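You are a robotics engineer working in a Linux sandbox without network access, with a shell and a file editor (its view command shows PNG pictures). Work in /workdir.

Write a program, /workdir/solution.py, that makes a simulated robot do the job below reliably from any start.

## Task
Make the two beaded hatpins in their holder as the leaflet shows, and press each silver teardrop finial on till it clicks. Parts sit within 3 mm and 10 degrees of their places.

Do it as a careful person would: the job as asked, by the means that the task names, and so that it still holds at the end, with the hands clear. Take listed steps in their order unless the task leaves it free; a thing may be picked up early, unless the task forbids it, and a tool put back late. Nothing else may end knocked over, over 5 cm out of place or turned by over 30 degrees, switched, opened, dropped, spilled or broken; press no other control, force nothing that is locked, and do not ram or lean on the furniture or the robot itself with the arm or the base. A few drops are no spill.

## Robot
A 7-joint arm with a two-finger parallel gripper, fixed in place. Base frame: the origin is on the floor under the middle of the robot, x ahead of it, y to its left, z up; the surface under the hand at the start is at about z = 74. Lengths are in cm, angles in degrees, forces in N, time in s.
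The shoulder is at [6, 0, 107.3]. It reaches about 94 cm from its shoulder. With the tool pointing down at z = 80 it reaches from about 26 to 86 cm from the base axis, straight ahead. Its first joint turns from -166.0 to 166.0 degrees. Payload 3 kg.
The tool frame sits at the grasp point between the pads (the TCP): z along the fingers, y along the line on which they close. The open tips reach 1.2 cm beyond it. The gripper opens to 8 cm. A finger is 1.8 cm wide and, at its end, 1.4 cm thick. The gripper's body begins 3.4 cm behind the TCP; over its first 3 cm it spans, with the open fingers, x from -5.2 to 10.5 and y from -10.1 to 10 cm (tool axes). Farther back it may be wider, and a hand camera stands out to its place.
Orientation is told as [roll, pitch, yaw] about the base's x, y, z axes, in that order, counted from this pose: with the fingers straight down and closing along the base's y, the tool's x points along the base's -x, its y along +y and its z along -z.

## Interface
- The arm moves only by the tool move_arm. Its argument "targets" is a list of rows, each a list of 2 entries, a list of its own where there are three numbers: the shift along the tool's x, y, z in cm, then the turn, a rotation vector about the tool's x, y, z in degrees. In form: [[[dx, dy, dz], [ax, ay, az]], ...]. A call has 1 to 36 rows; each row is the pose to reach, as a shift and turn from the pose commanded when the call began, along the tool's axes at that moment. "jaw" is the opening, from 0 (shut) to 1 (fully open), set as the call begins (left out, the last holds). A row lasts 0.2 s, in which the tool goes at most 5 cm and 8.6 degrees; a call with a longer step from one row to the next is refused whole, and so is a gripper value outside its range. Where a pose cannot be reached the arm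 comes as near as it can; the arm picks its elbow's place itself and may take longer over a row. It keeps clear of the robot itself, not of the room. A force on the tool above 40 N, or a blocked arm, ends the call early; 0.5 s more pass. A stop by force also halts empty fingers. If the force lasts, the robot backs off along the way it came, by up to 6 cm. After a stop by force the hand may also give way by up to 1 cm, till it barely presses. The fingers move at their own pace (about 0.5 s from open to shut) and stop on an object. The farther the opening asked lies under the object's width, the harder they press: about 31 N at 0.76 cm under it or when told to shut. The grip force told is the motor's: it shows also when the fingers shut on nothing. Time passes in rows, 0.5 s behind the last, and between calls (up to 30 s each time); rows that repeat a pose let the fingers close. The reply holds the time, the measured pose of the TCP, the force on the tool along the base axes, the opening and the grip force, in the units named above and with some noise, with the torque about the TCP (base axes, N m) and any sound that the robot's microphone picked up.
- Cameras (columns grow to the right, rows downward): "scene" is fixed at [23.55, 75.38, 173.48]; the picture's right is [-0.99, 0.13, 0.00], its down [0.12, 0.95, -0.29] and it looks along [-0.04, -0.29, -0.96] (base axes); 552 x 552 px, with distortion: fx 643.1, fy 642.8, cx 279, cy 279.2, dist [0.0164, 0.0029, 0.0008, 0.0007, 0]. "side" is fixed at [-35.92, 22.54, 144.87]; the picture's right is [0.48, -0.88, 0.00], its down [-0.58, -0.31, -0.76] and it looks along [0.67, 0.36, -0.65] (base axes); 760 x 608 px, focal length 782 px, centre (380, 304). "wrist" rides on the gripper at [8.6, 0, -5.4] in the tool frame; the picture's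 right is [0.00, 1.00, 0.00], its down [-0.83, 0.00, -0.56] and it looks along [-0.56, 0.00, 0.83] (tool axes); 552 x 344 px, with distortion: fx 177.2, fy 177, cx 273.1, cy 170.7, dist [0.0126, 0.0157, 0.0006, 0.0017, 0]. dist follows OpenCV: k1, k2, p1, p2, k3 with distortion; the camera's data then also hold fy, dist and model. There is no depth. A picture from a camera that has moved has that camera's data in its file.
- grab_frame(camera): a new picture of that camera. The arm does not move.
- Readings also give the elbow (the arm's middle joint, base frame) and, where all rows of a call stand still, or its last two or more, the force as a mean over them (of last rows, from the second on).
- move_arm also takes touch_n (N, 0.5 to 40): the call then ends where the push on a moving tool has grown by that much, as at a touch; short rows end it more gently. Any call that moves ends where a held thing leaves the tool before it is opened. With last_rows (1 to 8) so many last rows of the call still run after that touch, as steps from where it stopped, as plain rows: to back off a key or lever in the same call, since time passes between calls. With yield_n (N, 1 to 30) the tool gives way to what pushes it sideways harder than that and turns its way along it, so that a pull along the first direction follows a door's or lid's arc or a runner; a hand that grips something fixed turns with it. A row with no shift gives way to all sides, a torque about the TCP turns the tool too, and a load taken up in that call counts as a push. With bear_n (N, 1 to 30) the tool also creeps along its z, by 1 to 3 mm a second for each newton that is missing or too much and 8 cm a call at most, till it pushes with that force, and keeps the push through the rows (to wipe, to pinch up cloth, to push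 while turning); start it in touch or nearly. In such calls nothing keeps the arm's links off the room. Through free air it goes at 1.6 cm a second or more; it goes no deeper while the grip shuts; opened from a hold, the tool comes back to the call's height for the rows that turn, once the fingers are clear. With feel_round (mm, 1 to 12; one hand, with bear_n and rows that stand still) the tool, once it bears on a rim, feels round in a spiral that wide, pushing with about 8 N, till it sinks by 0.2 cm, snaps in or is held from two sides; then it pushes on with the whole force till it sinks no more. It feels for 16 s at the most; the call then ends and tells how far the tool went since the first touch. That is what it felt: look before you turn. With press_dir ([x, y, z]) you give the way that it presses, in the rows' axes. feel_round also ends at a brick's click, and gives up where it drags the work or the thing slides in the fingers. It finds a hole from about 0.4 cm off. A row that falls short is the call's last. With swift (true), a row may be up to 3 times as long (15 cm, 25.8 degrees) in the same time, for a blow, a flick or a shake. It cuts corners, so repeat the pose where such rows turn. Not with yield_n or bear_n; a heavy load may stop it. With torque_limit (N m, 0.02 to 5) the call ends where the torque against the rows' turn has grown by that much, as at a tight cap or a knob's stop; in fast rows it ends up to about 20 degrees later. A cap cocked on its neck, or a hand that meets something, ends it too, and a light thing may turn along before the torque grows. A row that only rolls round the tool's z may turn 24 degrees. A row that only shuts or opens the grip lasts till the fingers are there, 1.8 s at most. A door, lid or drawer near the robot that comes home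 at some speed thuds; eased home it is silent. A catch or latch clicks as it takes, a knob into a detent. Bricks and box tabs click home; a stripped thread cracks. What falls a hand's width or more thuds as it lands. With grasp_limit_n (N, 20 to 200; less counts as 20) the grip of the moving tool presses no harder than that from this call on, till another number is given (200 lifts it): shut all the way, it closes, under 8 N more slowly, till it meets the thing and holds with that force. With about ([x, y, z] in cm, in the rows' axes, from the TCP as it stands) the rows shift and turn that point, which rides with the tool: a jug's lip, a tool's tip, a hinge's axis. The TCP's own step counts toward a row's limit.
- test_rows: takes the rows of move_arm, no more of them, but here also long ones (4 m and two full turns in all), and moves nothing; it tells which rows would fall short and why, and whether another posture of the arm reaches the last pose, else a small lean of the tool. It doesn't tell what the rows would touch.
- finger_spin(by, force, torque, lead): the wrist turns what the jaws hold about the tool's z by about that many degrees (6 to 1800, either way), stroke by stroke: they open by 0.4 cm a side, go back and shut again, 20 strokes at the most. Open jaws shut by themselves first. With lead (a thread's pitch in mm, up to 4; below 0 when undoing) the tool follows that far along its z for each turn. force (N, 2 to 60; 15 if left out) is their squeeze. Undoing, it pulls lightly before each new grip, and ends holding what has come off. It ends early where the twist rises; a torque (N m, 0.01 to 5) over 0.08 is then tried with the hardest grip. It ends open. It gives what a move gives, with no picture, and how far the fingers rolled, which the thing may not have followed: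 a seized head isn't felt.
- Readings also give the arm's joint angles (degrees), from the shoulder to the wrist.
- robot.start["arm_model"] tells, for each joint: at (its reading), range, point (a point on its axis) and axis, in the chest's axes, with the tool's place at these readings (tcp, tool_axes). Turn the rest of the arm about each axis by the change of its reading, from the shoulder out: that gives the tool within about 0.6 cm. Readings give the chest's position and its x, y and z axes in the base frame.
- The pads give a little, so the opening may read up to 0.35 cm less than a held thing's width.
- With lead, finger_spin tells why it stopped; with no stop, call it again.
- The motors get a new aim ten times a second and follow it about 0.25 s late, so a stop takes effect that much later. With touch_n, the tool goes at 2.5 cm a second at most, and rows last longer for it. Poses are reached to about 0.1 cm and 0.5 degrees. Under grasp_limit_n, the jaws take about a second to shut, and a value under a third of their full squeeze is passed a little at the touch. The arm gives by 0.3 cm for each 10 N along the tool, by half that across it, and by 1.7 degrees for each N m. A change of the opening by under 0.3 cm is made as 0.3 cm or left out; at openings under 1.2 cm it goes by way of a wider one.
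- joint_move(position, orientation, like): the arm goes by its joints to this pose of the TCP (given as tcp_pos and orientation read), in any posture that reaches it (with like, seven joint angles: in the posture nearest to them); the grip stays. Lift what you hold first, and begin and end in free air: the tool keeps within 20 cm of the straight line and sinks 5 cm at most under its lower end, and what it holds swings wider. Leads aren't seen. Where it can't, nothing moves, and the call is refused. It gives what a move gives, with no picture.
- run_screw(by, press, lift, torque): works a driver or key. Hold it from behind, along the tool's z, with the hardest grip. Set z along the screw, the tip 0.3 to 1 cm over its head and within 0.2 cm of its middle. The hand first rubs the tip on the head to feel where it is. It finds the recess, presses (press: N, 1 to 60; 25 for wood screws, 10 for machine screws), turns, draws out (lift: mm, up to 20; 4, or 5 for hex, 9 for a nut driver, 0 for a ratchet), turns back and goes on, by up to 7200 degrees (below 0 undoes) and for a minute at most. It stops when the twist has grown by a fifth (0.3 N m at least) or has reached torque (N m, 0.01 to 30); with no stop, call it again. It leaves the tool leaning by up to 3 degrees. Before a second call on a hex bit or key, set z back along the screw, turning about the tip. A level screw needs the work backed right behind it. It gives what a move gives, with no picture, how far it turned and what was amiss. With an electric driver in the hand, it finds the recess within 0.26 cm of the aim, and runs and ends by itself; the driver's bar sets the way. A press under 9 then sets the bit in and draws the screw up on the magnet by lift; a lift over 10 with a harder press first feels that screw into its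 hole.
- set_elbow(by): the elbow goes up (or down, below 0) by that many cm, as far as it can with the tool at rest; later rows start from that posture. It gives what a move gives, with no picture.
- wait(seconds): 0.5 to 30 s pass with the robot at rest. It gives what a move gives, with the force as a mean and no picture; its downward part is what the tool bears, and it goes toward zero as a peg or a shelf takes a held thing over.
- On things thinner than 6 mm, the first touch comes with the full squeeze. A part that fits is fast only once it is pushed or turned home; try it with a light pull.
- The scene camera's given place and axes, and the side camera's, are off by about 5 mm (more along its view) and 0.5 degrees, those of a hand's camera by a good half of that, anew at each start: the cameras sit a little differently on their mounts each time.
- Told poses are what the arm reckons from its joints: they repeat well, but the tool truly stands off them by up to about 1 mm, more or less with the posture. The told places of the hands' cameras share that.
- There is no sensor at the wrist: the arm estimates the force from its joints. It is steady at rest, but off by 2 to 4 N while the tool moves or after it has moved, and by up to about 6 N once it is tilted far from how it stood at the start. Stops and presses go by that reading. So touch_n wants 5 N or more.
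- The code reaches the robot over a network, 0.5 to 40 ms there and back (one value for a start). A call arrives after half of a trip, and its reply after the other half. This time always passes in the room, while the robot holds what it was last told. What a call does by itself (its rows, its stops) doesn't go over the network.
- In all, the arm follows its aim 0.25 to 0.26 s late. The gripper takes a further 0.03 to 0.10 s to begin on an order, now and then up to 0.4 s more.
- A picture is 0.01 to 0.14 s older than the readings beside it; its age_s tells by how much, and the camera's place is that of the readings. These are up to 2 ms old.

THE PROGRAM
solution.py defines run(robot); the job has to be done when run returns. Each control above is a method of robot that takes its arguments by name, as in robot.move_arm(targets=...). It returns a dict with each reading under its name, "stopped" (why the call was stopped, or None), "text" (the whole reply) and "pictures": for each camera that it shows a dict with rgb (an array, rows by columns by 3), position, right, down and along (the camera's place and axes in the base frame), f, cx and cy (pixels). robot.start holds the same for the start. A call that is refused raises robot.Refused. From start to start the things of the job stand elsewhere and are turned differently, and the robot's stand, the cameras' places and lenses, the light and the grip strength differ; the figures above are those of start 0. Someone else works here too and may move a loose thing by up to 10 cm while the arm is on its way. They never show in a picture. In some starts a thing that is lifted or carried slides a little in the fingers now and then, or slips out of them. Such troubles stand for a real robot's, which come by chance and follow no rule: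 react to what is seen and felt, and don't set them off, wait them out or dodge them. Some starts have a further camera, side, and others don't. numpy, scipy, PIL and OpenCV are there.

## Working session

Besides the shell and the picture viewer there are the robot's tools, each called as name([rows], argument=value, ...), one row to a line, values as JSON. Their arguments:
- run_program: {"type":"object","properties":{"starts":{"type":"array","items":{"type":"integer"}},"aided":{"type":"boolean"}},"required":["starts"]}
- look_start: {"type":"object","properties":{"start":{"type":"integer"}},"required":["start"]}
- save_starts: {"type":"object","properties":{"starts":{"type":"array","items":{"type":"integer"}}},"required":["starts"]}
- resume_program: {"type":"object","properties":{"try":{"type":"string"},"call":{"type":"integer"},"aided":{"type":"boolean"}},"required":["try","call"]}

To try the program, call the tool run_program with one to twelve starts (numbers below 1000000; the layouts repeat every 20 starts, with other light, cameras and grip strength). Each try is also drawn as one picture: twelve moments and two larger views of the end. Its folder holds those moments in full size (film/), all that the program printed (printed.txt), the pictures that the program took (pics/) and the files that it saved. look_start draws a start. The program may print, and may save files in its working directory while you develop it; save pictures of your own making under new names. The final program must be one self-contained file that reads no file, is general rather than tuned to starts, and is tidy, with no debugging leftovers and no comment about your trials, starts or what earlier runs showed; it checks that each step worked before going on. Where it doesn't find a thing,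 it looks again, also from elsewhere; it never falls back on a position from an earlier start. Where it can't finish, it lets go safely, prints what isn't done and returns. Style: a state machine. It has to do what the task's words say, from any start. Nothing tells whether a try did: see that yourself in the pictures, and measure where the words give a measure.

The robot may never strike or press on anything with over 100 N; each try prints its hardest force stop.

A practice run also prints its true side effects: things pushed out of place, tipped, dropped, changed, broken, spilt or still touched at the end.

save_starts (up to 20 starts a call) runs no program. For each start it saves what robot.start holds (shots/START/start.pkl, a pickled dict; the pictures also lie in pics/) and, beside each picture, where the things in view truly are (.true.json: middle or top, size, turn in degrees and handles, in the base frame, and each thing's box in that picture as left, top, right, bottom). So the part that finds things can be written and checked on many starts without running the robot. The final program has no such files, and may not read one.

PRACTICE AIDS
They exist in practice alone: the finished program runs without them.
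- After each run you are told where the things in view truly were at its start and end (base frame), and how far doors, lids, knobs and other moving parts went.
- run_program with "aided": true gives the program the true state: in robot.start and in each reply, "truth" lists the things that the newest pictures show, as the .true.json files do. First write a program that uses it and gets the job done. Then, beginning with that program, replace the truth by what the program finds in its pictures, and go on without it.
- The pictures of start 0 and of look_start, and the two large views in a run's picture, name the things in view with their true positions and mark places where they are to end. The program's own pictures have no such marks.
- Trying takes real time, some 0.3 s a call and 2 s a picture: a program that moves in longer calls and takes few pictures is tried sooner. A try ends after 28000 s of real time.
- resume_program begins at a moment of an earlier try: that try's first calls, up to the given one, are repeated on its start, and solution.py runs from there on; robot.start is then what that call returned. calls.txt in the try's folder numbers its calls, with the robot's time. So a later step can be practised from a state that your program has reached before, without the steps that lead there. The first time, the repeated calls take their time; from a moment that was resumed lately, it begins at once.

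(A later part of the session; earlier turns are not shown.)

```bash
cd /workdir; cat src/h_kit.py src/i_plan.py
```

```text
# ---------------------------------------------------------------------------------------------- the parts

@dataclass(frozen=True, eq=False)
class Kind:
    """A kind of part.

    `hue` is its red and its blue over its green, as logarithms and counted from the table's colour; `shade` is the
    range of its brightness over its surroundings; `width` is the opening at which the fingers hold it.
    """
    name: str
    shape: Turned
    width: float
    hue: tuple
    shade: tuple = (-np.inf, np.inf)

    def hue_error(self, colour):
        return max(np.linalg.norm(colour[[0, 2]] - colour[1] - self.hue) - 0.15, 0.0)

    def rating(self, fit, colour, rise):
        return fit.score - 0.6 * self.hue_error(colour) - 0.4 * abs(np.clip(rise, *self.shade) - rise)


HATPIN = Kind("hatpin", PIN, 0.23, (0.28, -0.55))
GOLD = Kind("gold fluted bead", FLUTED, 1.36, (0.3, -0.66))
RED = Kind("red faceted bead", FACETED, 2.07, (0.9, 0.04))
PURPLE = Kind("purple faceted bead", FACETED, 2.07, (0.45, 0.58))
SPARE = Kind("spare green bead", FACETED, 2.07, (-0.38, -0.4))
WHITE = Kind("glass pearl", PEARL, 1.48, (0.13, -0.14), (0.0, np.inf))
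TEAL = Kind("teal barrel bead", BARREL, 1.25, (-0.55, -0.06))
BLACK = Kind("black barrel bead", BARREL, 1.25, (0.03, -0.02), (-np.inf, -0.3))
FINIAL = Kind("silver finial", TEARDROP, 1.09, (0.09, -0.08), (-0.2, np.inf))
SMALL_KINDS = [GOLD, RED, PURPLE, SPARE, WHITE, TEAL, BLACK, FINIAL]

# The leaflet's steps: the parts for the left and the right socket, as seen from the robot.
LEAFLET = [(HATPIN, HATPIN), (GOLD, TEAL), (RED, GOLD), (WHITE, PURPLE), (BLACK, WHITE), (FINIAL, FINIAL)]


@dataclass(eq=False)
class Part:
    """Something seen on the table: how well it agrees with each kind, and its pose as the likeliest one."""
    ratings: dict
    fit: Fit
    slot: int = None                    # of the pin board, for a pin that stands there

    @classmethod
    def identify(cls, views, place, kinds, space, cloth):
        fits = {shape: fit_resting(shape, views, place, space, 0.6, False) for shape in {kind.shape for kind in kinds}}
        tints = {shape: tint(shape, views, fit, cloth) for shape, fit in fits.items()}
        ratings = {kind: kind.rating(fits[kind.shape], *tints[kind.shape]) for kind in kinds}
        return cls(ratings, fits[max(ratings, key=ratings.get).shape])

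    @property
    def kind(self):
        return max(self.ratings, key=self.ratings.get)

    @property
    def rating(self):
        return self.ratings[self.kind]

    def shift_in(self, view):
        """How far a new picture moves the part from its known place.  Raises if the part has gone."""
        shape, fit = self.kind.shape, self.fit
        outline = fit.centre + shape.silhouette(fit.axis[None], fit.centre - view.eye)[0][0]
        if view.sees(outline).mean() < 0.8:
            return np.zeros(3)
        seen = matches(shape, [view], fit.centre, fit.axis[None], level_shifts(0.24, 0.04), FINE)[0]
        if seen.score < 0.35 * fit.score:
            raise Trouble(f"the {self.kind.name} has gone from its place")
        return (seen.centre - fit.centre) / 2

    def column(self):
        shape, centre, axis = self.kind.shape, self.fit.centre, self.fit.axis
        middle = Frame(centre + axis * (shape.top + shape.bottom) / 2, bearing(axis))
        reach = np.hypot(*axis[:2]) * (shape.top - shape.bottom) / 2
        return Column(middle, (max(reach - shape.radius / 2, 0), 0), centre[2] + shape.lift(-axis), shape.radius)


class Stack:
    """A socket of the holder and what has been put there.  Heights are counted from the middle of the collar."""

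    def __init__(self, side, socket):
        self.name, self.socket = f"{side} hatpin", socket
        self.kinds = []
        self.pin = Fit(socket + COLLAR_SEATED * UP, UP)

    def filled(self, count=None):
        """The top of the first so many parts, the finial aside."""
        return COLLAR_TOP + sum(2 * kind.shape.top for kind in self.kinds[:count] if kind.shape.two_sided)

    def seat(self, kind, count=None):
        """Where the middle of a part belongs that follows the first so many."""
        if kind is HATPIN:
            return 0.0
        return (PIN_TIP - FINIAL_LOOSE if kind is FINIAL else self.filled(count)) - kind.shape.bottom

    def at(self, height):
        return self.pin.centre + height * self.pin.axis

    def measure(self, views):
        """Find how the pin leans, by its bare end and its uppermost part."""
        last = self.kinds[-1]
        shape = Pin(COLLAR if last is HATPIN else last.shape, self.seat(last, -1), self.filled())
        self.pin = fit_standing_pin(shape, views, self.socket + COLLAR_SEATED * UP, 0.14)

    def evidence(self, views, kind, count, cloth):
        """How well the views agree with a part of this kind after the first so many."""
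        if kind is HATPIN:
            self.pin = fit_standing_pin(Pin(COLLAR, bare=COLLAR_TOP), views, self.socket + COLLAR_SEATED * UP, 0.14)
            return self.pin.score
        shifts = lattice(span(0.24, 0.08), span(0.24, 0.08), span(0.16, 0.08))
        fit = matches(kind.shape, views, self.at(self.seat(kind, count)), self.pin.axis[None], shifts, FINE)[0]
        return fit.score - 0.6 * kind.hue_error(tint(kind.shape, views, fit, cloth)[0])

    def shows(self, views, kind, count, cloth):
        return self.evidence(views, kind, count, cloth) > 0.11

    def column(self, kind):
        """The room that it takes once a part of this kind is on it."""
        top = self.seat(FINIAL) + TEARDROP.top + 0.2 if kind is FINIAL else PIN_TIP
        return Column.round(self.socket, 0.7 if kind is HATPIN else 1.2, self.at(top)[2])


# ---------------------------------------------------------------------------------------------- plans

ROOMS = (0.55, 0.0), (0.28, 1.5)        # between a finger and the part on the way down, and the cost of so little
TIP_CLEARANCE = 0.1                     # of the fingertips over what the part lies on
BODY_GAP = 0.5
STATION_SHIFT = 4.0                     # to either side, for the two pictures before a part is put in


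@dataclass
class Grasp:
    pose: Pose
    opening: float                      # on the way down
    width: float                        # once the fingers have shut
    held: Fit                           # the part, in the tool's axes


def finger_drop(held_centre, tilt):
    """How far the fingertips reach below a point given in the tool's axes."""
    sine, cosine = np.sin(np.radians(tilt)), np.cos(np.radians(tilt))
    return (FINGER_TIP - held_centre[..., 2]) * cosine + FINGER_HALF_WIDTH * np.abs(sine) + held_centre[..., 0] * sine


def entry_depth(stack, kind, held):
    """How far a part can be led into the socket or onto the pin; None if that is too little."""
    if kind is HATPIN:
        return -PIN_FOOT - COLLAR_SEATED
    overhang = max(finger_drop(held.centre, tilt_of(held.axis)) + kind.shape.bottom, 0)
    room = PIN_TIP - stack.filled() - overhang
    depth, least = (min(room, FINIAL_LOOSE), FINIAL_LOOSE - 0.03) if kind is FINIAL else (min(room - 0.25, 2.6), 1.2)
    return depth if depth >= least else None


def entry_pose(stack, kind, held, axes):
    """The pose in which the lower end of the held part just meets the socket or the pin's tip."""
    mouth = held.centre + kind.shape.bottom * held.axis
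    return Pose((stack.socket if kind is HATPIN else stack.at(PIN_TIP)) - axes @ mouth, axes)


def stations(entry, kind):
    """Two poses over the entry and to its sides, from which the camera sees both the part and its place."""
    raised = entry.raised(3.6 if kind is FINIAL else 2.2)
    return [raised.shifted(side * STATION_SHIFT * entry.axes[:, 1]) for side in (-1, 1)]


class Planner:
    """Chooses how to grip a part, how to put it in, and where to put it down."""

    def __init__(self, arm, holder):
        self.arm, self.space, self.holder = arm, arm.space, holder

    def azimuth(self, place):
        return bearing(place - self.arm.kinematics.shoulder)

    @staticmethod
    def closings(kind, fit, direct):
        """Ways to close on a part: (yaw, height on its axis, whether from end to end, cost)."""
        shape, along = kind.shape, bearing(fit.axis)
        if angle_between(fit.axis, UP) < 14:
            return [(yaw, shape.handles[0], False, 0.0) for yaw in np.arange(0, 360, 10 if direct else 7.5)]
        ways = []
        for yaw in np.arange(0, 360, 7.5):
            skew = abs(wrapped(yaw, 180))
            if skew < 10 or (skew < 50 and not direct and kind is not HATPIN):
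                ways += [(along + yaw, handle, False, 0.12 * skew) for handle in shape.handles]
            elif not direct and kind is not HATPIN:
                ways.append((along + yaw, (shape.top + shape.bottom) / 2, True, 2.5 + 0.15 * (90 - skew)))
        return ways

    def grasp_options(self, kind, fit, direct):
        """Grasps that keep the fingertips over what the part lies on, each with a cost."""
        shape = kind.shape
        height = shape.lift(fit.axis) - TIP_CLEARANCE
        tilts = np.arange(-25, 51, 5)
        for (yaw, handle, endwise, cost), tilt in product(self.closings(kind, fit, direct), tilts):
            axes, point = attitude(yaw, tilt), fit.centre + handle * fit.axis
            if self.space.gap(Pose(point - 0.9 * axes[:, 2], axes).world(HAND_BODY[::7]), far=0).min() < -0.8:
                continue
            axis = fit.axis @ axes
            extents = shape.radii * np.hypot(axis[0], axis[2]) + np.abs((shape.heights - handle) * axis[1])
            extent = extents[np.abs(shape.heights - handle) < 1.6].max()
            axis = unit(axis * ([0, 1, 0] if endwise else [1, 0, 1]))
            width = shape.top - shape.bottom if endwise else kind.width
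            cost += 0.004 * abs(wrapped(yaw - self.azimuth(point))) + 0.03 * abs(tilt - 5)
            for across, back, (room, cramped) in product((0, -0.28, 0.28, -0.55, 0.55), (0, 0.25, 0.5), ROOMS):
                spare = height + handle * fit.axis[2] - finger_drop(np.array([across, 0, FINGER_TIP]), tilt)
                depth = max(FINGER_TIP - spare / np.cos(np.radians(tilt)), 0.3) + back
                margin = min(FINGER_TIP - depth, FINGER_HALF_WIDTH - abs(across))
                if margin > 0.1:
                    inside = np.array([across, 0, depth])
                    yield (Grasp(Pose(point - axes @ inside, axes), 2 * (extent + room), width,
                                 Fit(inside - handle * axis, axis)), cost + cramped + 0.45 / margin + abs(across))

    def finger_risk(self, grasp, part):
        points = grasp.pose.world(np.vstack([finger_points(round(width, 1)) for width in (grasp.opening, grasp.width)]))
        if self.space.gap(points, [part], 0.5).min() < TIP_CLEARANCE / 2:
            return np.inf
        aside = self.space.gap(points + 0.5 * UP, [part], 0.55).min()
        return np.inf if aside < 0.15 else 6 * (0.55 - aside)

    def grasp(self, part, stack=None):
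        """The best grasp from which the part can go straight to the stack or, without a stack, be put down."""
        kind, options, placeable = part.kind, [], {}
        for grasp, cost in self.grasp_options(kind, part.fit, direct=stack is not None):
            if stack:
                if kind.shape.two_sided and tilt_of(grasp.held.axis) > 50:
                    grasp.held.axis = -grasp.held.axis
                tilt = tilt_of(grasp.held.axis)
                if not -85 < tilt < 95 or entry_depth(stack, kind, grasp.held) is None:
                    continue
                cost += 0.03 * max(-tilt - 50, 0) + 3.0 * (tilt > 50)
            options.append((grasp, cost))

        def risk(i, pose):
            grasp = options[i][0]
            cost = self.finger_risk(grasp, part)
            if cost < np.inf:
                cost += self.arm.risk(pose.world(HAND_BODY), BODY_GAP, [part])
            if cost < np.inf and stack:
                key = round(tilt_of(grasp.held.axis) / 5), round(np.linalg.norm(grasp.held.centre) / 2)
                if key not in placeable:
                    placeable[key] = self.entry(stack, kind, grasp.held) is not None
                cost += 0 if placeable[key] else np.inf
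            return cost

        chosen = options and self.arm.choose(*stacked([grasp.pose for grasp, _ in options]),
                                             np.array([cost for _, cost in options]), risk)
        return replace(options[chosen[0]][0], pose=chosen[1]) if chosen else None

    def hemmed_in_later(self, part, stacks):
        """Whether the finished hatpins would leave too little room to take a part."""
        things = self.space.things
        self.space.things = {name: thing for name, thing in things.items() if isinstance(name, str)}
        self.space.things.update({stack.name: replace(stack.column(FINIAL), radius=1.9) for stack in stacks})
        try:
            return self.grasp(part) is None
        finally:
            self.space.things = things

    def entry(self, stack, kind, held):
        """The best pose from which to lead a held part into its place."""
        depth = entry_depth(stack, kind, held)
        if depth is None:
            return None
        swings = span(180, 10)[1:]
        entries = [entry_pose(stack, kind, held, attitude(self.holder.yaw + 90 + swing, tilt_of(held.axis)))
                   for swing in swings]
        hand = np.vstack([HAND_BODY, finger_points(kind.width + 1)])
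        loaded = np.vstack([hand, held.centre + kind.shape.surface(held.axis[None], 8)[0]])

        def risk(i, pose):
            cost = self.arm.risk(pose.raised(-depth).world(hand), BODY_GAP + 0.3, [stack.name])
            first, last = stations(pose, kind)
            for share in np.linspace(0, 1, 5) if cost < np.inf else ():
                cost += self.arm.risk(first.shifted(share * (last.position - first.position)).world(loaded), 1.0) / 5
            return cost

        costs = 0.008 * np.abs(swings) + 2.5 * np.sin(np.radians(swings)) ** 8
        chosen = self.arm.choose(*stacked(entries), costs, risk)
        return chosen and chosen[1]

    def resting_pose(self, kind, held, tilt):
        """A pose that puts a held part on a free piece of the table, with its bore turned to the robot."""
        spots = self.holder.at(*lattice(span(22, 2), np.arange(-17, -8, 1.5)).T)
        room = self.space.gap(spots, ["floor"], 8.0)
        poses, costs = [], []
        for spot, free in sorted(zip(spots, room), key=lambda pair: -pair[1])[:40]:
            for swing in span(180, 15)[1:]:
                axes = attitude(self.azimuth(spot) + swing, tilt)
                axis = axes @ held.axis
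                askew = wrapped(bearing(axis) - self.azimuth(spot) - 20, 180 if kind.shape.two_sided else 360)
                poses.append(Pose(spot + kind.shape.lift(axis) * UP - axes @ held.centre, axes))
                costs.append(0.025 * abs(askew) * np.hypot(*axis[:2]) + 0.002 * abs(swing) - 0.7 * min(free, 6)
                             + 0.1 * self.holder.local(spot)[1] + 0.04 * np.linalg.norm((spot - self.arm.pose.position)[:2]))
        points = self.arm.hand_points(self.arm.opening + 1.2)

        def risk(i, pose):
            return self.arm.risk(pose.world(points), 1.0, ["floor"]) + self.arm.risk(pose.world(HAND_BODY), BODY_GAP)

        chosen = self.arm.choose(*stacked(poses), np.array(costs), risk)
        return chosen and chosen[1]

    def pressing_pose(self, stack):
        """A pose with the shut fingertips a little over the finial."""
        swings = span(90, 15)
        place = stack.at(stack.seat(FINIAL) + TEARDROP.top) + (FINGER_TIP + 1.0) * UP
        poses = [Pose(place, attitude(self.holder.yaw + 90 + swing)) for swing in swings]
        chosen = self.arm.choose(*stacked(poses), 0.01 * np.abs(swings),
                                 lambda i, pose: self.arm.risk(pose.world(HAND_BODY), TRAVEL_GAP))
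        return chosen and chosen[1]
```

```bash
cd /workdir; cat src/x_scout.py src/g_chart.py; cat an.py
```

```text
# ---------------------------------------------------------------------------------------------- looking round

# Looks at the sockets: (shift along the holder, yaw from straight on, slant from straight down, tilt of the tool).
CALIBRATION_LOOKS = [(0, 0, 20, 0), (3, 0, 35, -5), (-3, 0, 0, 30), (0, 60, 5, 25), (0, 80, 30, 0),
                     (0, 0, 35, 15), (0, -60, 5, 25), (0, -80, 30, 0)]
# Where the camera stands for the survey, along the holder and toward the leaflet, and how that varies when repeated.
SURVEY_PLACES = np.array([(0, -13), (-22, -13), (-22, 3), (0, 3), (22, 3), (22, -13)])
SURVEY_SHIFTS = np.array([(0, 0), (8, 4), (-8, 5), (11, -3), (-11, -3)])
SURVEY_HEIGHT = 25.0
# Looks at a part: (yaw from straight on, slant).  The later ones are for parts that remain in doubt.
CLOSE_LOOKS = [(0, 15), (-60, 35), (60, 35), (115, 30), (-105, 25), (180, 15), (25, 45), (-25, 0)]
LEAST_CANDIDATE, LEAST_OBSTACLE, LEAST_PART = 0.06, 0.15, 0.14


class Scout:
    """Finds the holder, the fixtures and the loose parts, and keeps the workspace up to date."""

    def __init__(self, arm):
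        self.arm, self.space = arm, arm.space
        self.holder = self.sockets = self.pin_board = self.cloth = None
        self.parts = []
        self.slots = [-1, 1]                # of the pin board that may hold a pin
        self.doubts = []                    # (kind, place) where such a part could not be had

    def set_holder(self, sockets):
        """Take the holder's frame from its sockets: along it to the right, across it away from the robot."""
        middle = sockets.mean(0)
        if np.cross(sockets[1] - sockets[0], middle)[2] < 0:
            sockets = sockets[::-1]
        table = self.space.table = middle[2] - HOLDER_BLOCK[2]
        self.sockets = sockets
        self.holder = Frame(np.append(middle[:2], table), bearing(sockets[1] - sockets[0]))
        self.space.things["holder"] = Column(self.holder, HOLDER_BLOCK, table + HOLDER_BLOCK[2])
        self.space.things["holder base"] = Column(self.holder, HOLDER_BASE, table + HOLDER_BASE[2])
        self.space.things["leaflet"] = Leaflet(Frame(self.holder.at(0, 10), self.holder.yaw), np.inf)

    def find_holder(self, pictures):
        """Look round from above the robot's side of the table until two pictures agree on the sockets."""
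        sightings = [find_sockets(View(picture))[:3] for name, picture in pictures.items() if name != "wrist"]
        hints = sorted(sum(sightings, []), key=lambda pair: -pair[0])
        first = bearing(hints[0][1].mean(0) if hints else self.arm.pose.position)
        for swing in (0, -12, 12, -25, 25, -38, 38, -52, 52, -70, 70, -90, 90, -115, 115):
            pose = Pose(48 * heading(first + swing) + (NOMINAL_TABLE + 30) * UP, attitude(first + swing, 5))
            pose.joints = next(self.arm.kinematics.postures(pose), None)
            if pose.joints is None:
                continue
            self.arm.travel(pose)
            pairs = find_sockets(self.arm.look())[:3]
            for _, places in pairs:
                if any(min(np.abs(other - places).max(), np.abs(other[::-1] - places).max()) < 2.0
                       for earlier in sightings for _, other in earlier):
                    self.set_holder(places)
                    return
            sightings.append(pairs)
        raise Trouble("the holder was not found")

    def calibrate(self):
        """Find the wrist camera's mount and the exact places of the sockets."""
        views = [self.arm.look_at(self.holder.at(along, 0, HOLDER_BLOCK[2]), self.holder.yaw + 90 + yaw, slant, 16, tilt)
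                 for along, yaw, slant, tilt in CALIBRATION_LOOKS]
        views = [view for view in views if view]
        if len(views) < 4:
            raise Trouble("the holder cannot be looked at")
        pairs = find_sockets(views[0])
        if pairs and np.linalg.norm(pairs[0][1].mean(0) - self.sockets.mean(0)) < 3:
            self.set_holder(pairs[0][1])
        mount, sockets, misfit = calibrate(views, self.sockets)
        if misfit > 0.1 or abs(np.linalg.norm(sockets[1] - sockets[0]) - 2 * SOCKET_OFFSET) > 0.2:
            raise Trouble("the pictures of the sockets do not agree")
        self.arm.mount = mount
        self.set_holder(sockets)

    def survey(self, repeat, pins_missing):
        """Chart the table anew.  `pins_missing` is the number of pins that are not yet in the holder."""
        self.space.floor = self.space.table + TALLEST_PART
        chart = self.chart_table(self.survey_views(repeat))
        self.find_parts(chart, pins_missing)

    def survey_views(self, repeat):
        views = []
        for along, across in SURVEY_PLACES + SURVEY_SHIFTS[repeat % len(SURVEY_SHIFTS)]:
            for share in (1.0, 0.8, 0.6):
                place = self.holder.at(along * share, across - 15 * (1 - share), 6)
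                view = self.arm.look_at(place, self.holder.yaw + 90, 0, SURVEY_HEIGHT - 6, 20)
                if view:
                    views.append(view)
                    break
        if len(views) < 3:
            raise Trouble("the table cannot be looked at")
        return views

    def chart_table(self, views):
        """Enter the leaflet, the boards and the clutter in the workspace."""
        space, table = self.space, self.space.table
        chart = Chart(self.holder, views, space)
        leaflet, bead_board = chart.find_leaflet(), chart.find_board(BEAD_BOARD)
        pin_board = chart.find_pin_board(bead_board)
        if pin_board is None:
            raise Trouble("the pin board was not found")
        if leaflet:
            space.things["leaflet"] = Leaflet(leaflet, LEAFLET_HALF_WIDTH + 1)
        if bead_board:
            space.things["bead board"] = Column(bead_board, BEAD_BOARD, table + BOARD_HEIGHT)
            space.things["pegs"] = Pegs(bead_board, table + PEG_HEIGHT)
        block = Frame(pin_board.at(0, PIN_BLOCK_OFFSET), pin_board.yaw)
        space.things["pin board"] = Column(pin_board, PIN_BOARD, table + BOARD_HEIGHT)
        space.things["pin block"] = Column(block, PIN_BLOCK, table + PIN_BLOCK[2])
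        space.things["clutter"] = Clutter(chart, chart.find_clutter(), table + CLUTTER_HEIGHT)
        self.pin_board, self.cloth = pin_board, chart.cloth
        return chart

    def find_parts(self, chart, pins_missing):
        for part in list(self.parts):
            self.forget(part)
        self.space.floor = self.space.table
        kinds = SMALL_KINDS + [HATPIN] * (pins_missing > len(self.slots))
        parts = []
        for place in chart.find_blobs():
            views = [view for view, usable in zip(chart.views, chart.usable(place[None])) if usable[0]]
            parts += [Part.identify(views, place, kinds, self.space, self.cloth)] if views else []
        for part in sorted(parts, key=lambda part: -part.rating):
            if self.space.things["holder base"].aside(part.fit.centre) < 0.3:
                part.ratings = {kind: rating - 0.1 for kind, rating in part.ratings.items()}
            if part.rating > LEAST_CANDIDATE and self.space.gap(part.fit.centre, ["pegs"]) > 0.15:
                self.note(part)
        for slot in self.slots:
            place = self.pin_board.at(slot * PIN_SPACING / 2, PIN_BLOCK_OFFSET, COLLAR_STORED)
            self.note(Part({HATPIN: 1.0}, Fit(place, UP), slot))

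    def note(self, part):
        """Enter a part, in the stead of any poorer sighting in the same place."""
        column = part.column()
        for other in list(self.parts):
            if other.rating < part.rating and not other.slot and column.gap(other.fit.centre) < 0.3:
                self.forget(other)
        self.parts.append(part)
        if part.rating > LEAST_OBSTACLE:
            self.space.things[part] = column

    def forget(self, part):
        self.parts.remove(part)
        self.space.things.pop(part, None)

    def likeliest(self, kind):
        def promise(part):
            rating = part.ratings.get(kind, -1.0)
            doubts = sum(other is kind and np.linalg.norm(place - part.fit.centre) < 1.0 for other, place in self.doubts)
            return -np.inf if rating < max(LEAST_CANDIDATE, part.rating - 0.2) else rating - 0.2 * doubts

        part = max(self.parts, key=promise, default=None)
        if part is None or promise(part) == -np.inf:
            raise Trouble(f"no {kind.name} is to be seen")
        return part

    def close_views(self, place, looks, distance=14):
        azimuth = bearing(place - self.arm.kinematics.shoulder)
        return (view for view in (self.arm.look_at(place, azimuth + yaw, slant, distance) for yaw, slant in looks) if view)

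    def stack_views(self, stack, height):
        """Two pictures of a hatpin from the side."""
        looks = (self.arm.look_at(stack.at(height + 0.5), self.holder.yaw + 90 + yaw, 55, 13, -10) for yaw in (-25, 25, 0, 50, -50))
        views = list(islice(filter(None, looks), 2))
        if not views:
            raise Trouble(f"the {stack.name} cannot be looked at")
        return views

    def inspect(self, guess, kind):
        """Look closely at what may be a part of this kind; returns what it is, well measured, or None."""
        self.doubts.append((kind, guess.fit.centre))
        part = self.inspect_stored_pin(guess) if guess.slot else self.inspect_resting(guess, kind)
        self.forget(guess)
        if part:
            self.note(part)
        return part

    def inspect_stored_pin(self, guess):
        place = guess.fit.centre
        views = list(islice(self.close_views(place + 3 * UP, [(0, 40), (-55, 40), (55, 40), (110, 35), (-100, 35)], 12), 3))
        fit = fit_standing_pin(PIN, views, place, 0.35) if len(views) > 1 else None
        return replace(guess, fit=fit) if fit and fit.score > 0.0 else None

    def inspect_resting(self, guess, kind):
        place, views, part = guess.fit.centre, [], None
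        source = self.close_views(place, CLOSE_LOOKS, 18 if kind is HATPIN else 14)
        for count in (3, 2):
            views += islice(source, count)
            if len(views) < 2:
                return None
            part = Part.identify(views, place, set(SMALL_KINDS + [kind]), self.space, self.cloth)
            if part.rating < LEAST_CANDIDATE:
                return None
            part.fit = fit_resting(part.kind.shape, views, part.fit.centre, self.space, 0.5)
            if part.fit.score > 2 * LEAST_PART and part.fit.lead > 0.04:
                break
        return part if part.fit.score > LEAST_PART else None


# ---------------------------------------------------------------------------------------------- the table

def rim(half, sides=((0, 1), (0, -1), (1, 1), (1, -1))):
    """Points just inside and just outside the chosen sides of a rectangle."""
    inside, outside = [], []
    for k, sign in sides:
        for offset in (0.1, 0.3, 0.5):
            points = np.zeros((len(span(half[1 - k] - 0.5, 0.4)), 2))
            points[:, 1 - k] = span(half[1 - k] - 0.5, 0.4)
            inside.append(points + sign * (half[k] - offset) * np.eye(2)[k])
            outside.append(points + sign * (half[k] + offset) * np.eye(2)[k])
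    return np.vstack(inside), np.vstack(outside)


class Chart:
    """The table round the holder as seen from above, drawn from several pictures."""
    cell = 0.2
    corner = np.array([-48.0, -27.0])

    def __init__(self, frame, views, space):
        self.frame, self.views, self.space = frame, views, space
        self.along, self.across = np.meshgrid(*(np.arange(low, -low, self.cell) for low in self.corner))
        self.points = frame.at(self.along, self.across, BOARD_HEIGHT)
        colours = np.array([view.colour(self.points) for view in views])
        usable = self.usable(self.points)
        middle = usable & (np.abs(self.along) < 30) & (np.abs(self.across + 5) < 15)
        self.cloth = np.median(colours[middle], 0)
        warmth = (colours - self.cloth) @ np.float32([1, 0, -1])
        self.warm = np.clip((np.where(usable, warmth, np.inf).min(0) - 0.04) / 0.1, 0, 1).astype(np.float32)
        self.warm[~usable.any(0)] = 0.5

    def pixels(self, points):
        return (self.frame.local(points)[..., :2] - self.corner) / self.cell

    def usable(self, points):
        """For each view, the points that it shows about as steeply as the best view does."""
        aside = np.array([np.where(view.sees(points), np.linalg.norm((points - view.eye)[..., :2], axis=-1), np.inf)
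                          for view in self.views])
        return aside < np.clip(aside.min(0) + 8, 22, 40)

    def find_outline(self, inside, outside, yaws, allowed):
        """The frame in which the points `inside` are most unlike the table and those `outside` most like it."""
        points = np.vstack([inside, outside])
        weights = np.repeat([1 / len(inside), -1 / len(outside)], [len(inside), len(outside)])
        reach = int(np.linalg.norm(points, axis=1).max() / self.cell) + 2
        best = (-np.inf, None)
        for yaw in yaws:
            cells = np.round(points @ turn(2, yaw)[:2, :2].T / self.cell).astype(int) + reach
            kernel = np.zeros((2 * reach + 1,) * 2, np.float32)
            np.add.at(kernel, (cells[:, 1], cells[:, 0]), weights)
            scores = np.where(allowed, cv2.filter2D(self.warm, -1, kernel, borderType=cv2.BORDER_REPLICATE), -1)
            if scores.max() > best[0]:
                cell = np.unravel_index(scores.argmax(), scores.shape)
                best = (scores.max(), Frame(self.points[cell] - BOARD_HEIGHT * UP, self.frame.yaw + yaw))
        for step in (0.12, 0.04):
            frames = [Frame(best[1].at(a, b), best[1].yaw + c)
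                      for a, b, c in lattice(span(2 * step, step), span(2 * step, step), span(12 * step, 4 * step))]
            scores = [View.read(self.warm, self.pixels(frame.at(*points.T))) @ weights for frame in frames]
            best = (max(scores), frames[np.argmax(scores)])
        return best

    def find_leaflet(self):
        inside, outside = rim((LEAFLET_HALF_WIDTH, 0.0), [(1, -1)])
        ends = lattice([-1, 1], span(1.5, 0.1) + LEAFLET_HALF_WIDTH + 1.7)
        outside = np.vstack([outside, np.stack([ends[:, 0] * ends[:, 1], np.full(len(ends), 0.4)], -1)])
        score, frame = self.find_outline(inside, outside, span(15, 1.5), (self.across > 7) & (np.abs(self.along) < 20))
        return frame if score > 0.5 else None

    def find_board(self, half, other=None):
        allowed = ~other.covers(self.points, BEAD_BOARD, 3) if other else np.ones(self.warm.shape, bool)
        score, frame = self.find_outline(*rim(half), np.arange(-90, 90, 2.5), allowed)
        return frame if score > 0.5 else None

    def find_pin_board(self, bead_board):
        """The pin board's frame, turned so that its wooden block lies on the positive side."""
        frame = self.find_board(PIN_BOARD, bead_board)
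        if frame is None:
            return None

        def woodiness(board):
            top = board.at(*(lattice([-4, -1, 0, 1, 4], [-0.8, 0, 0.8]) + [0, PIN_BLOCK_OFFSET]).T, PIN_BLOCK[2])
            return np.mean([view.colour(point) @ [1, 0, -1] for view, usable in zip(self.views, self.usable(top))
                            for point in top[usable]] or [0])

        return max((frame, Frame(frame.origin, frame.yaw + 180)), key=woodiness)

    def find_clutter(self):
        """Large patches that are neither table nor one of the fixtures known to the workspace."""
        regions, _ = ndimage.label(cv2.blur(self.warm, (3, 3)) < 0.55)
        mask = (regions == 0) | (np.bincount(regions.ravel())[regions] * self.cell ** 2 < 150)
        mask &= self.space.things["leaflet"].gap(self.points) > 1.0
        for thing in self.space.fixtures():
            mask &= thing.aside(self.points) > 1.0
        return cv2.morphologyEx(mask.astype(np.uint8), cv2.MORPH_OPEN, np.ones((15, 15), np.uint8)) > 0

    def find_blobs(self, most=24):
        """Places with edges all round them at about a bead's radius."""
        points = self.points.copy()
        points[..., 2] = self.space.support(points) + 0.7
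        angles = np.arange(0, 180, 22.5)
        usable, total = self.usable(points), np.zeros(self.warm.shape)
        for view, seen in zip(self.views, usable):
            pixels = view.project(points).astype(np.float32)
            down, right = np.gradient(pixels, axis=(0, 1))
            spokes = []
            for cosine, sine, _ in map(heading, angles):
                edges = view.edges(pixels, unit(cosine * down - sine * right), FINE).astype(np.float32)
                spoke = np.zeros((13, 13), np.uint8)
                cv2.line(spoke, *(np.round(6 + r * np.array([cosine, sine])).astype(int).tolist() for r in (2.6, 6)), 1)
                spokes += [cv2.dilate(edges, way, borderValue=0) for way in (spoke, spoke[::-1, ::-1].copy())]
            total += np.sort(spokes, 0)[:9].mean(0) * seen
        score = cv2.blur(total / (usable.sum(0) + 0.2), (3, 3))
        score[self.space.gap(points, ["floor", "pegs"]) < 0.4] = 0
        return [points[tuple(peak)] for peak in local_peaks(score, 9, 0.1, most)]
"""an.py RUN [from] : one line per state"""
import sys,glob; sys.path.insert(0,'/workdir')
from hatpin import *; import dev
np.set_printoptions(precision=2,suppress=True,linewidth=220)
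TN={'gold fluted bead':'fluted bead','red faceted bead':'faceted bead','purple faceted bead':'faceted bead','glass pearl':'glass pearl','teal barrel bead':'barrel bead','black barrel bead':'barrel bead','silver finial':'teardrop finial','hatpin':'hatpin'}
KINDS={k.name:k for k in SMALL_KINDS+[HATPIN]}
def tool(st): return Pose(np.array(st['tcp_pos']),Rotation.from_euler('xyz',st['orientation'],degrees=True).as_matrix()@FINGERS_DOWN)
def offset(d):
    for p in d['pics']:
        for t in p['truth'] or []:
            if 'holder' in t['name']: return np.array(t['centre'])+[0,0,2.8]-d['extra']['sockets'].mean(0)
    return np.zeros(3)
def near(p,name,place):
    c=[t for t in p['truth'] or [] if t['name']==name]
    return min(c,key=lambda t:np.linalg.norm(np.array(t['centre'])-place)) if c else None
def lines(d,only=None):
    off=offset(d); E=d['extra']['ev']
    for i,e in enumerate(E):
        L=[l for l in d['log'] if e['n0']<l['n']<=e['n1']]; P=[p for p in d['pics'] if p['tag']==i]; s=''
        k=KINDS.get(e['kind']); mid=(k.shape.top+k.shape.bottom)/2 if k else 0
        if only and e['state'] not in only and 'trouble' not in e: continue
        if e['state']=='choose_part' and e['grasp'] and 'trouble' not in e:
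            f=e['part']['fit']; t=near(P[-1],TN[e['kind']],f['centre']); g=e['grasp']; A=g['pose']['axes']
            s=f"sc {f['score']:.2f} ld {f['lead']:.2f} lean {angle_between(f['axis'],UP):.0f}"+(f"/{t['tilt']} err {f['centre']+mid*f['axis']+off-t['centre']}" if t else '')+f" y{bearing(-A[:,0]):.0f} t{tilt_of(A[2]):.0f} p{tilt_of(g['held']['axis']):.0f} g{g['held']['centre'][[0,2]]} {'' if e['direct'] else 'MOVE'}"
        if e['state']=='pick_up' and L: s=f"open {L[-1]['r']['opening']} held {e['held'] and e['held']['centre']}"
        if e['state']=='aim' and 'trouble' not in e:
            h,m=e['held'],e['measured']; T=[]
            for p in P:
                tp=tool(p['state']); t=near(p,TN[e['kind']],tp.world(h['centre']+mid*h['axis']))
                if t: T.append(tp.local(np.array(t['centre'])-off)-h['centre']-mid*h['axis'])
            s=f"meas {m['centre']-h['centre']} a{tilt_of(m['axis'])-tilt_of(h['axis']):.1f},{np.degrees(m['axis'][1]):.1f} sc {m['score']:.2f} true {np.mean(T,0) if T else ''} tl {t and t['tilt']}"
            pin=e['pins'][e['stack'][0]=='r']; s+=f" pin {pin['score']:.2f} {pin['axis'][:2]*7}"
        if e['state'] in('put_in','press','put_down'):
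            s=' '.join(f"{l['r']['tcp_pos'][2]}:{l['r']['ft_force'][2]:.0f}{'!' if l['r']['stopped'] else ''}{l['r'].get('heard','')}" for l in L if 'touch_n' in l['kw'] or 'jaw' in l['kw'] or abs(l['r']['ft_force'][2])>5)
        print(i,e['state'],(e['kind'] or '')[:6],f"n{e['n0']} p{len(P)}",s,e.get('trouble',''))
if __name__=='__main__':
    d=dev.load(glob.glob('runs/'+sys.argv[1])[0]); lines(d,sys.argv[2].split(',') if len(sys.argv)>2 else None)
```

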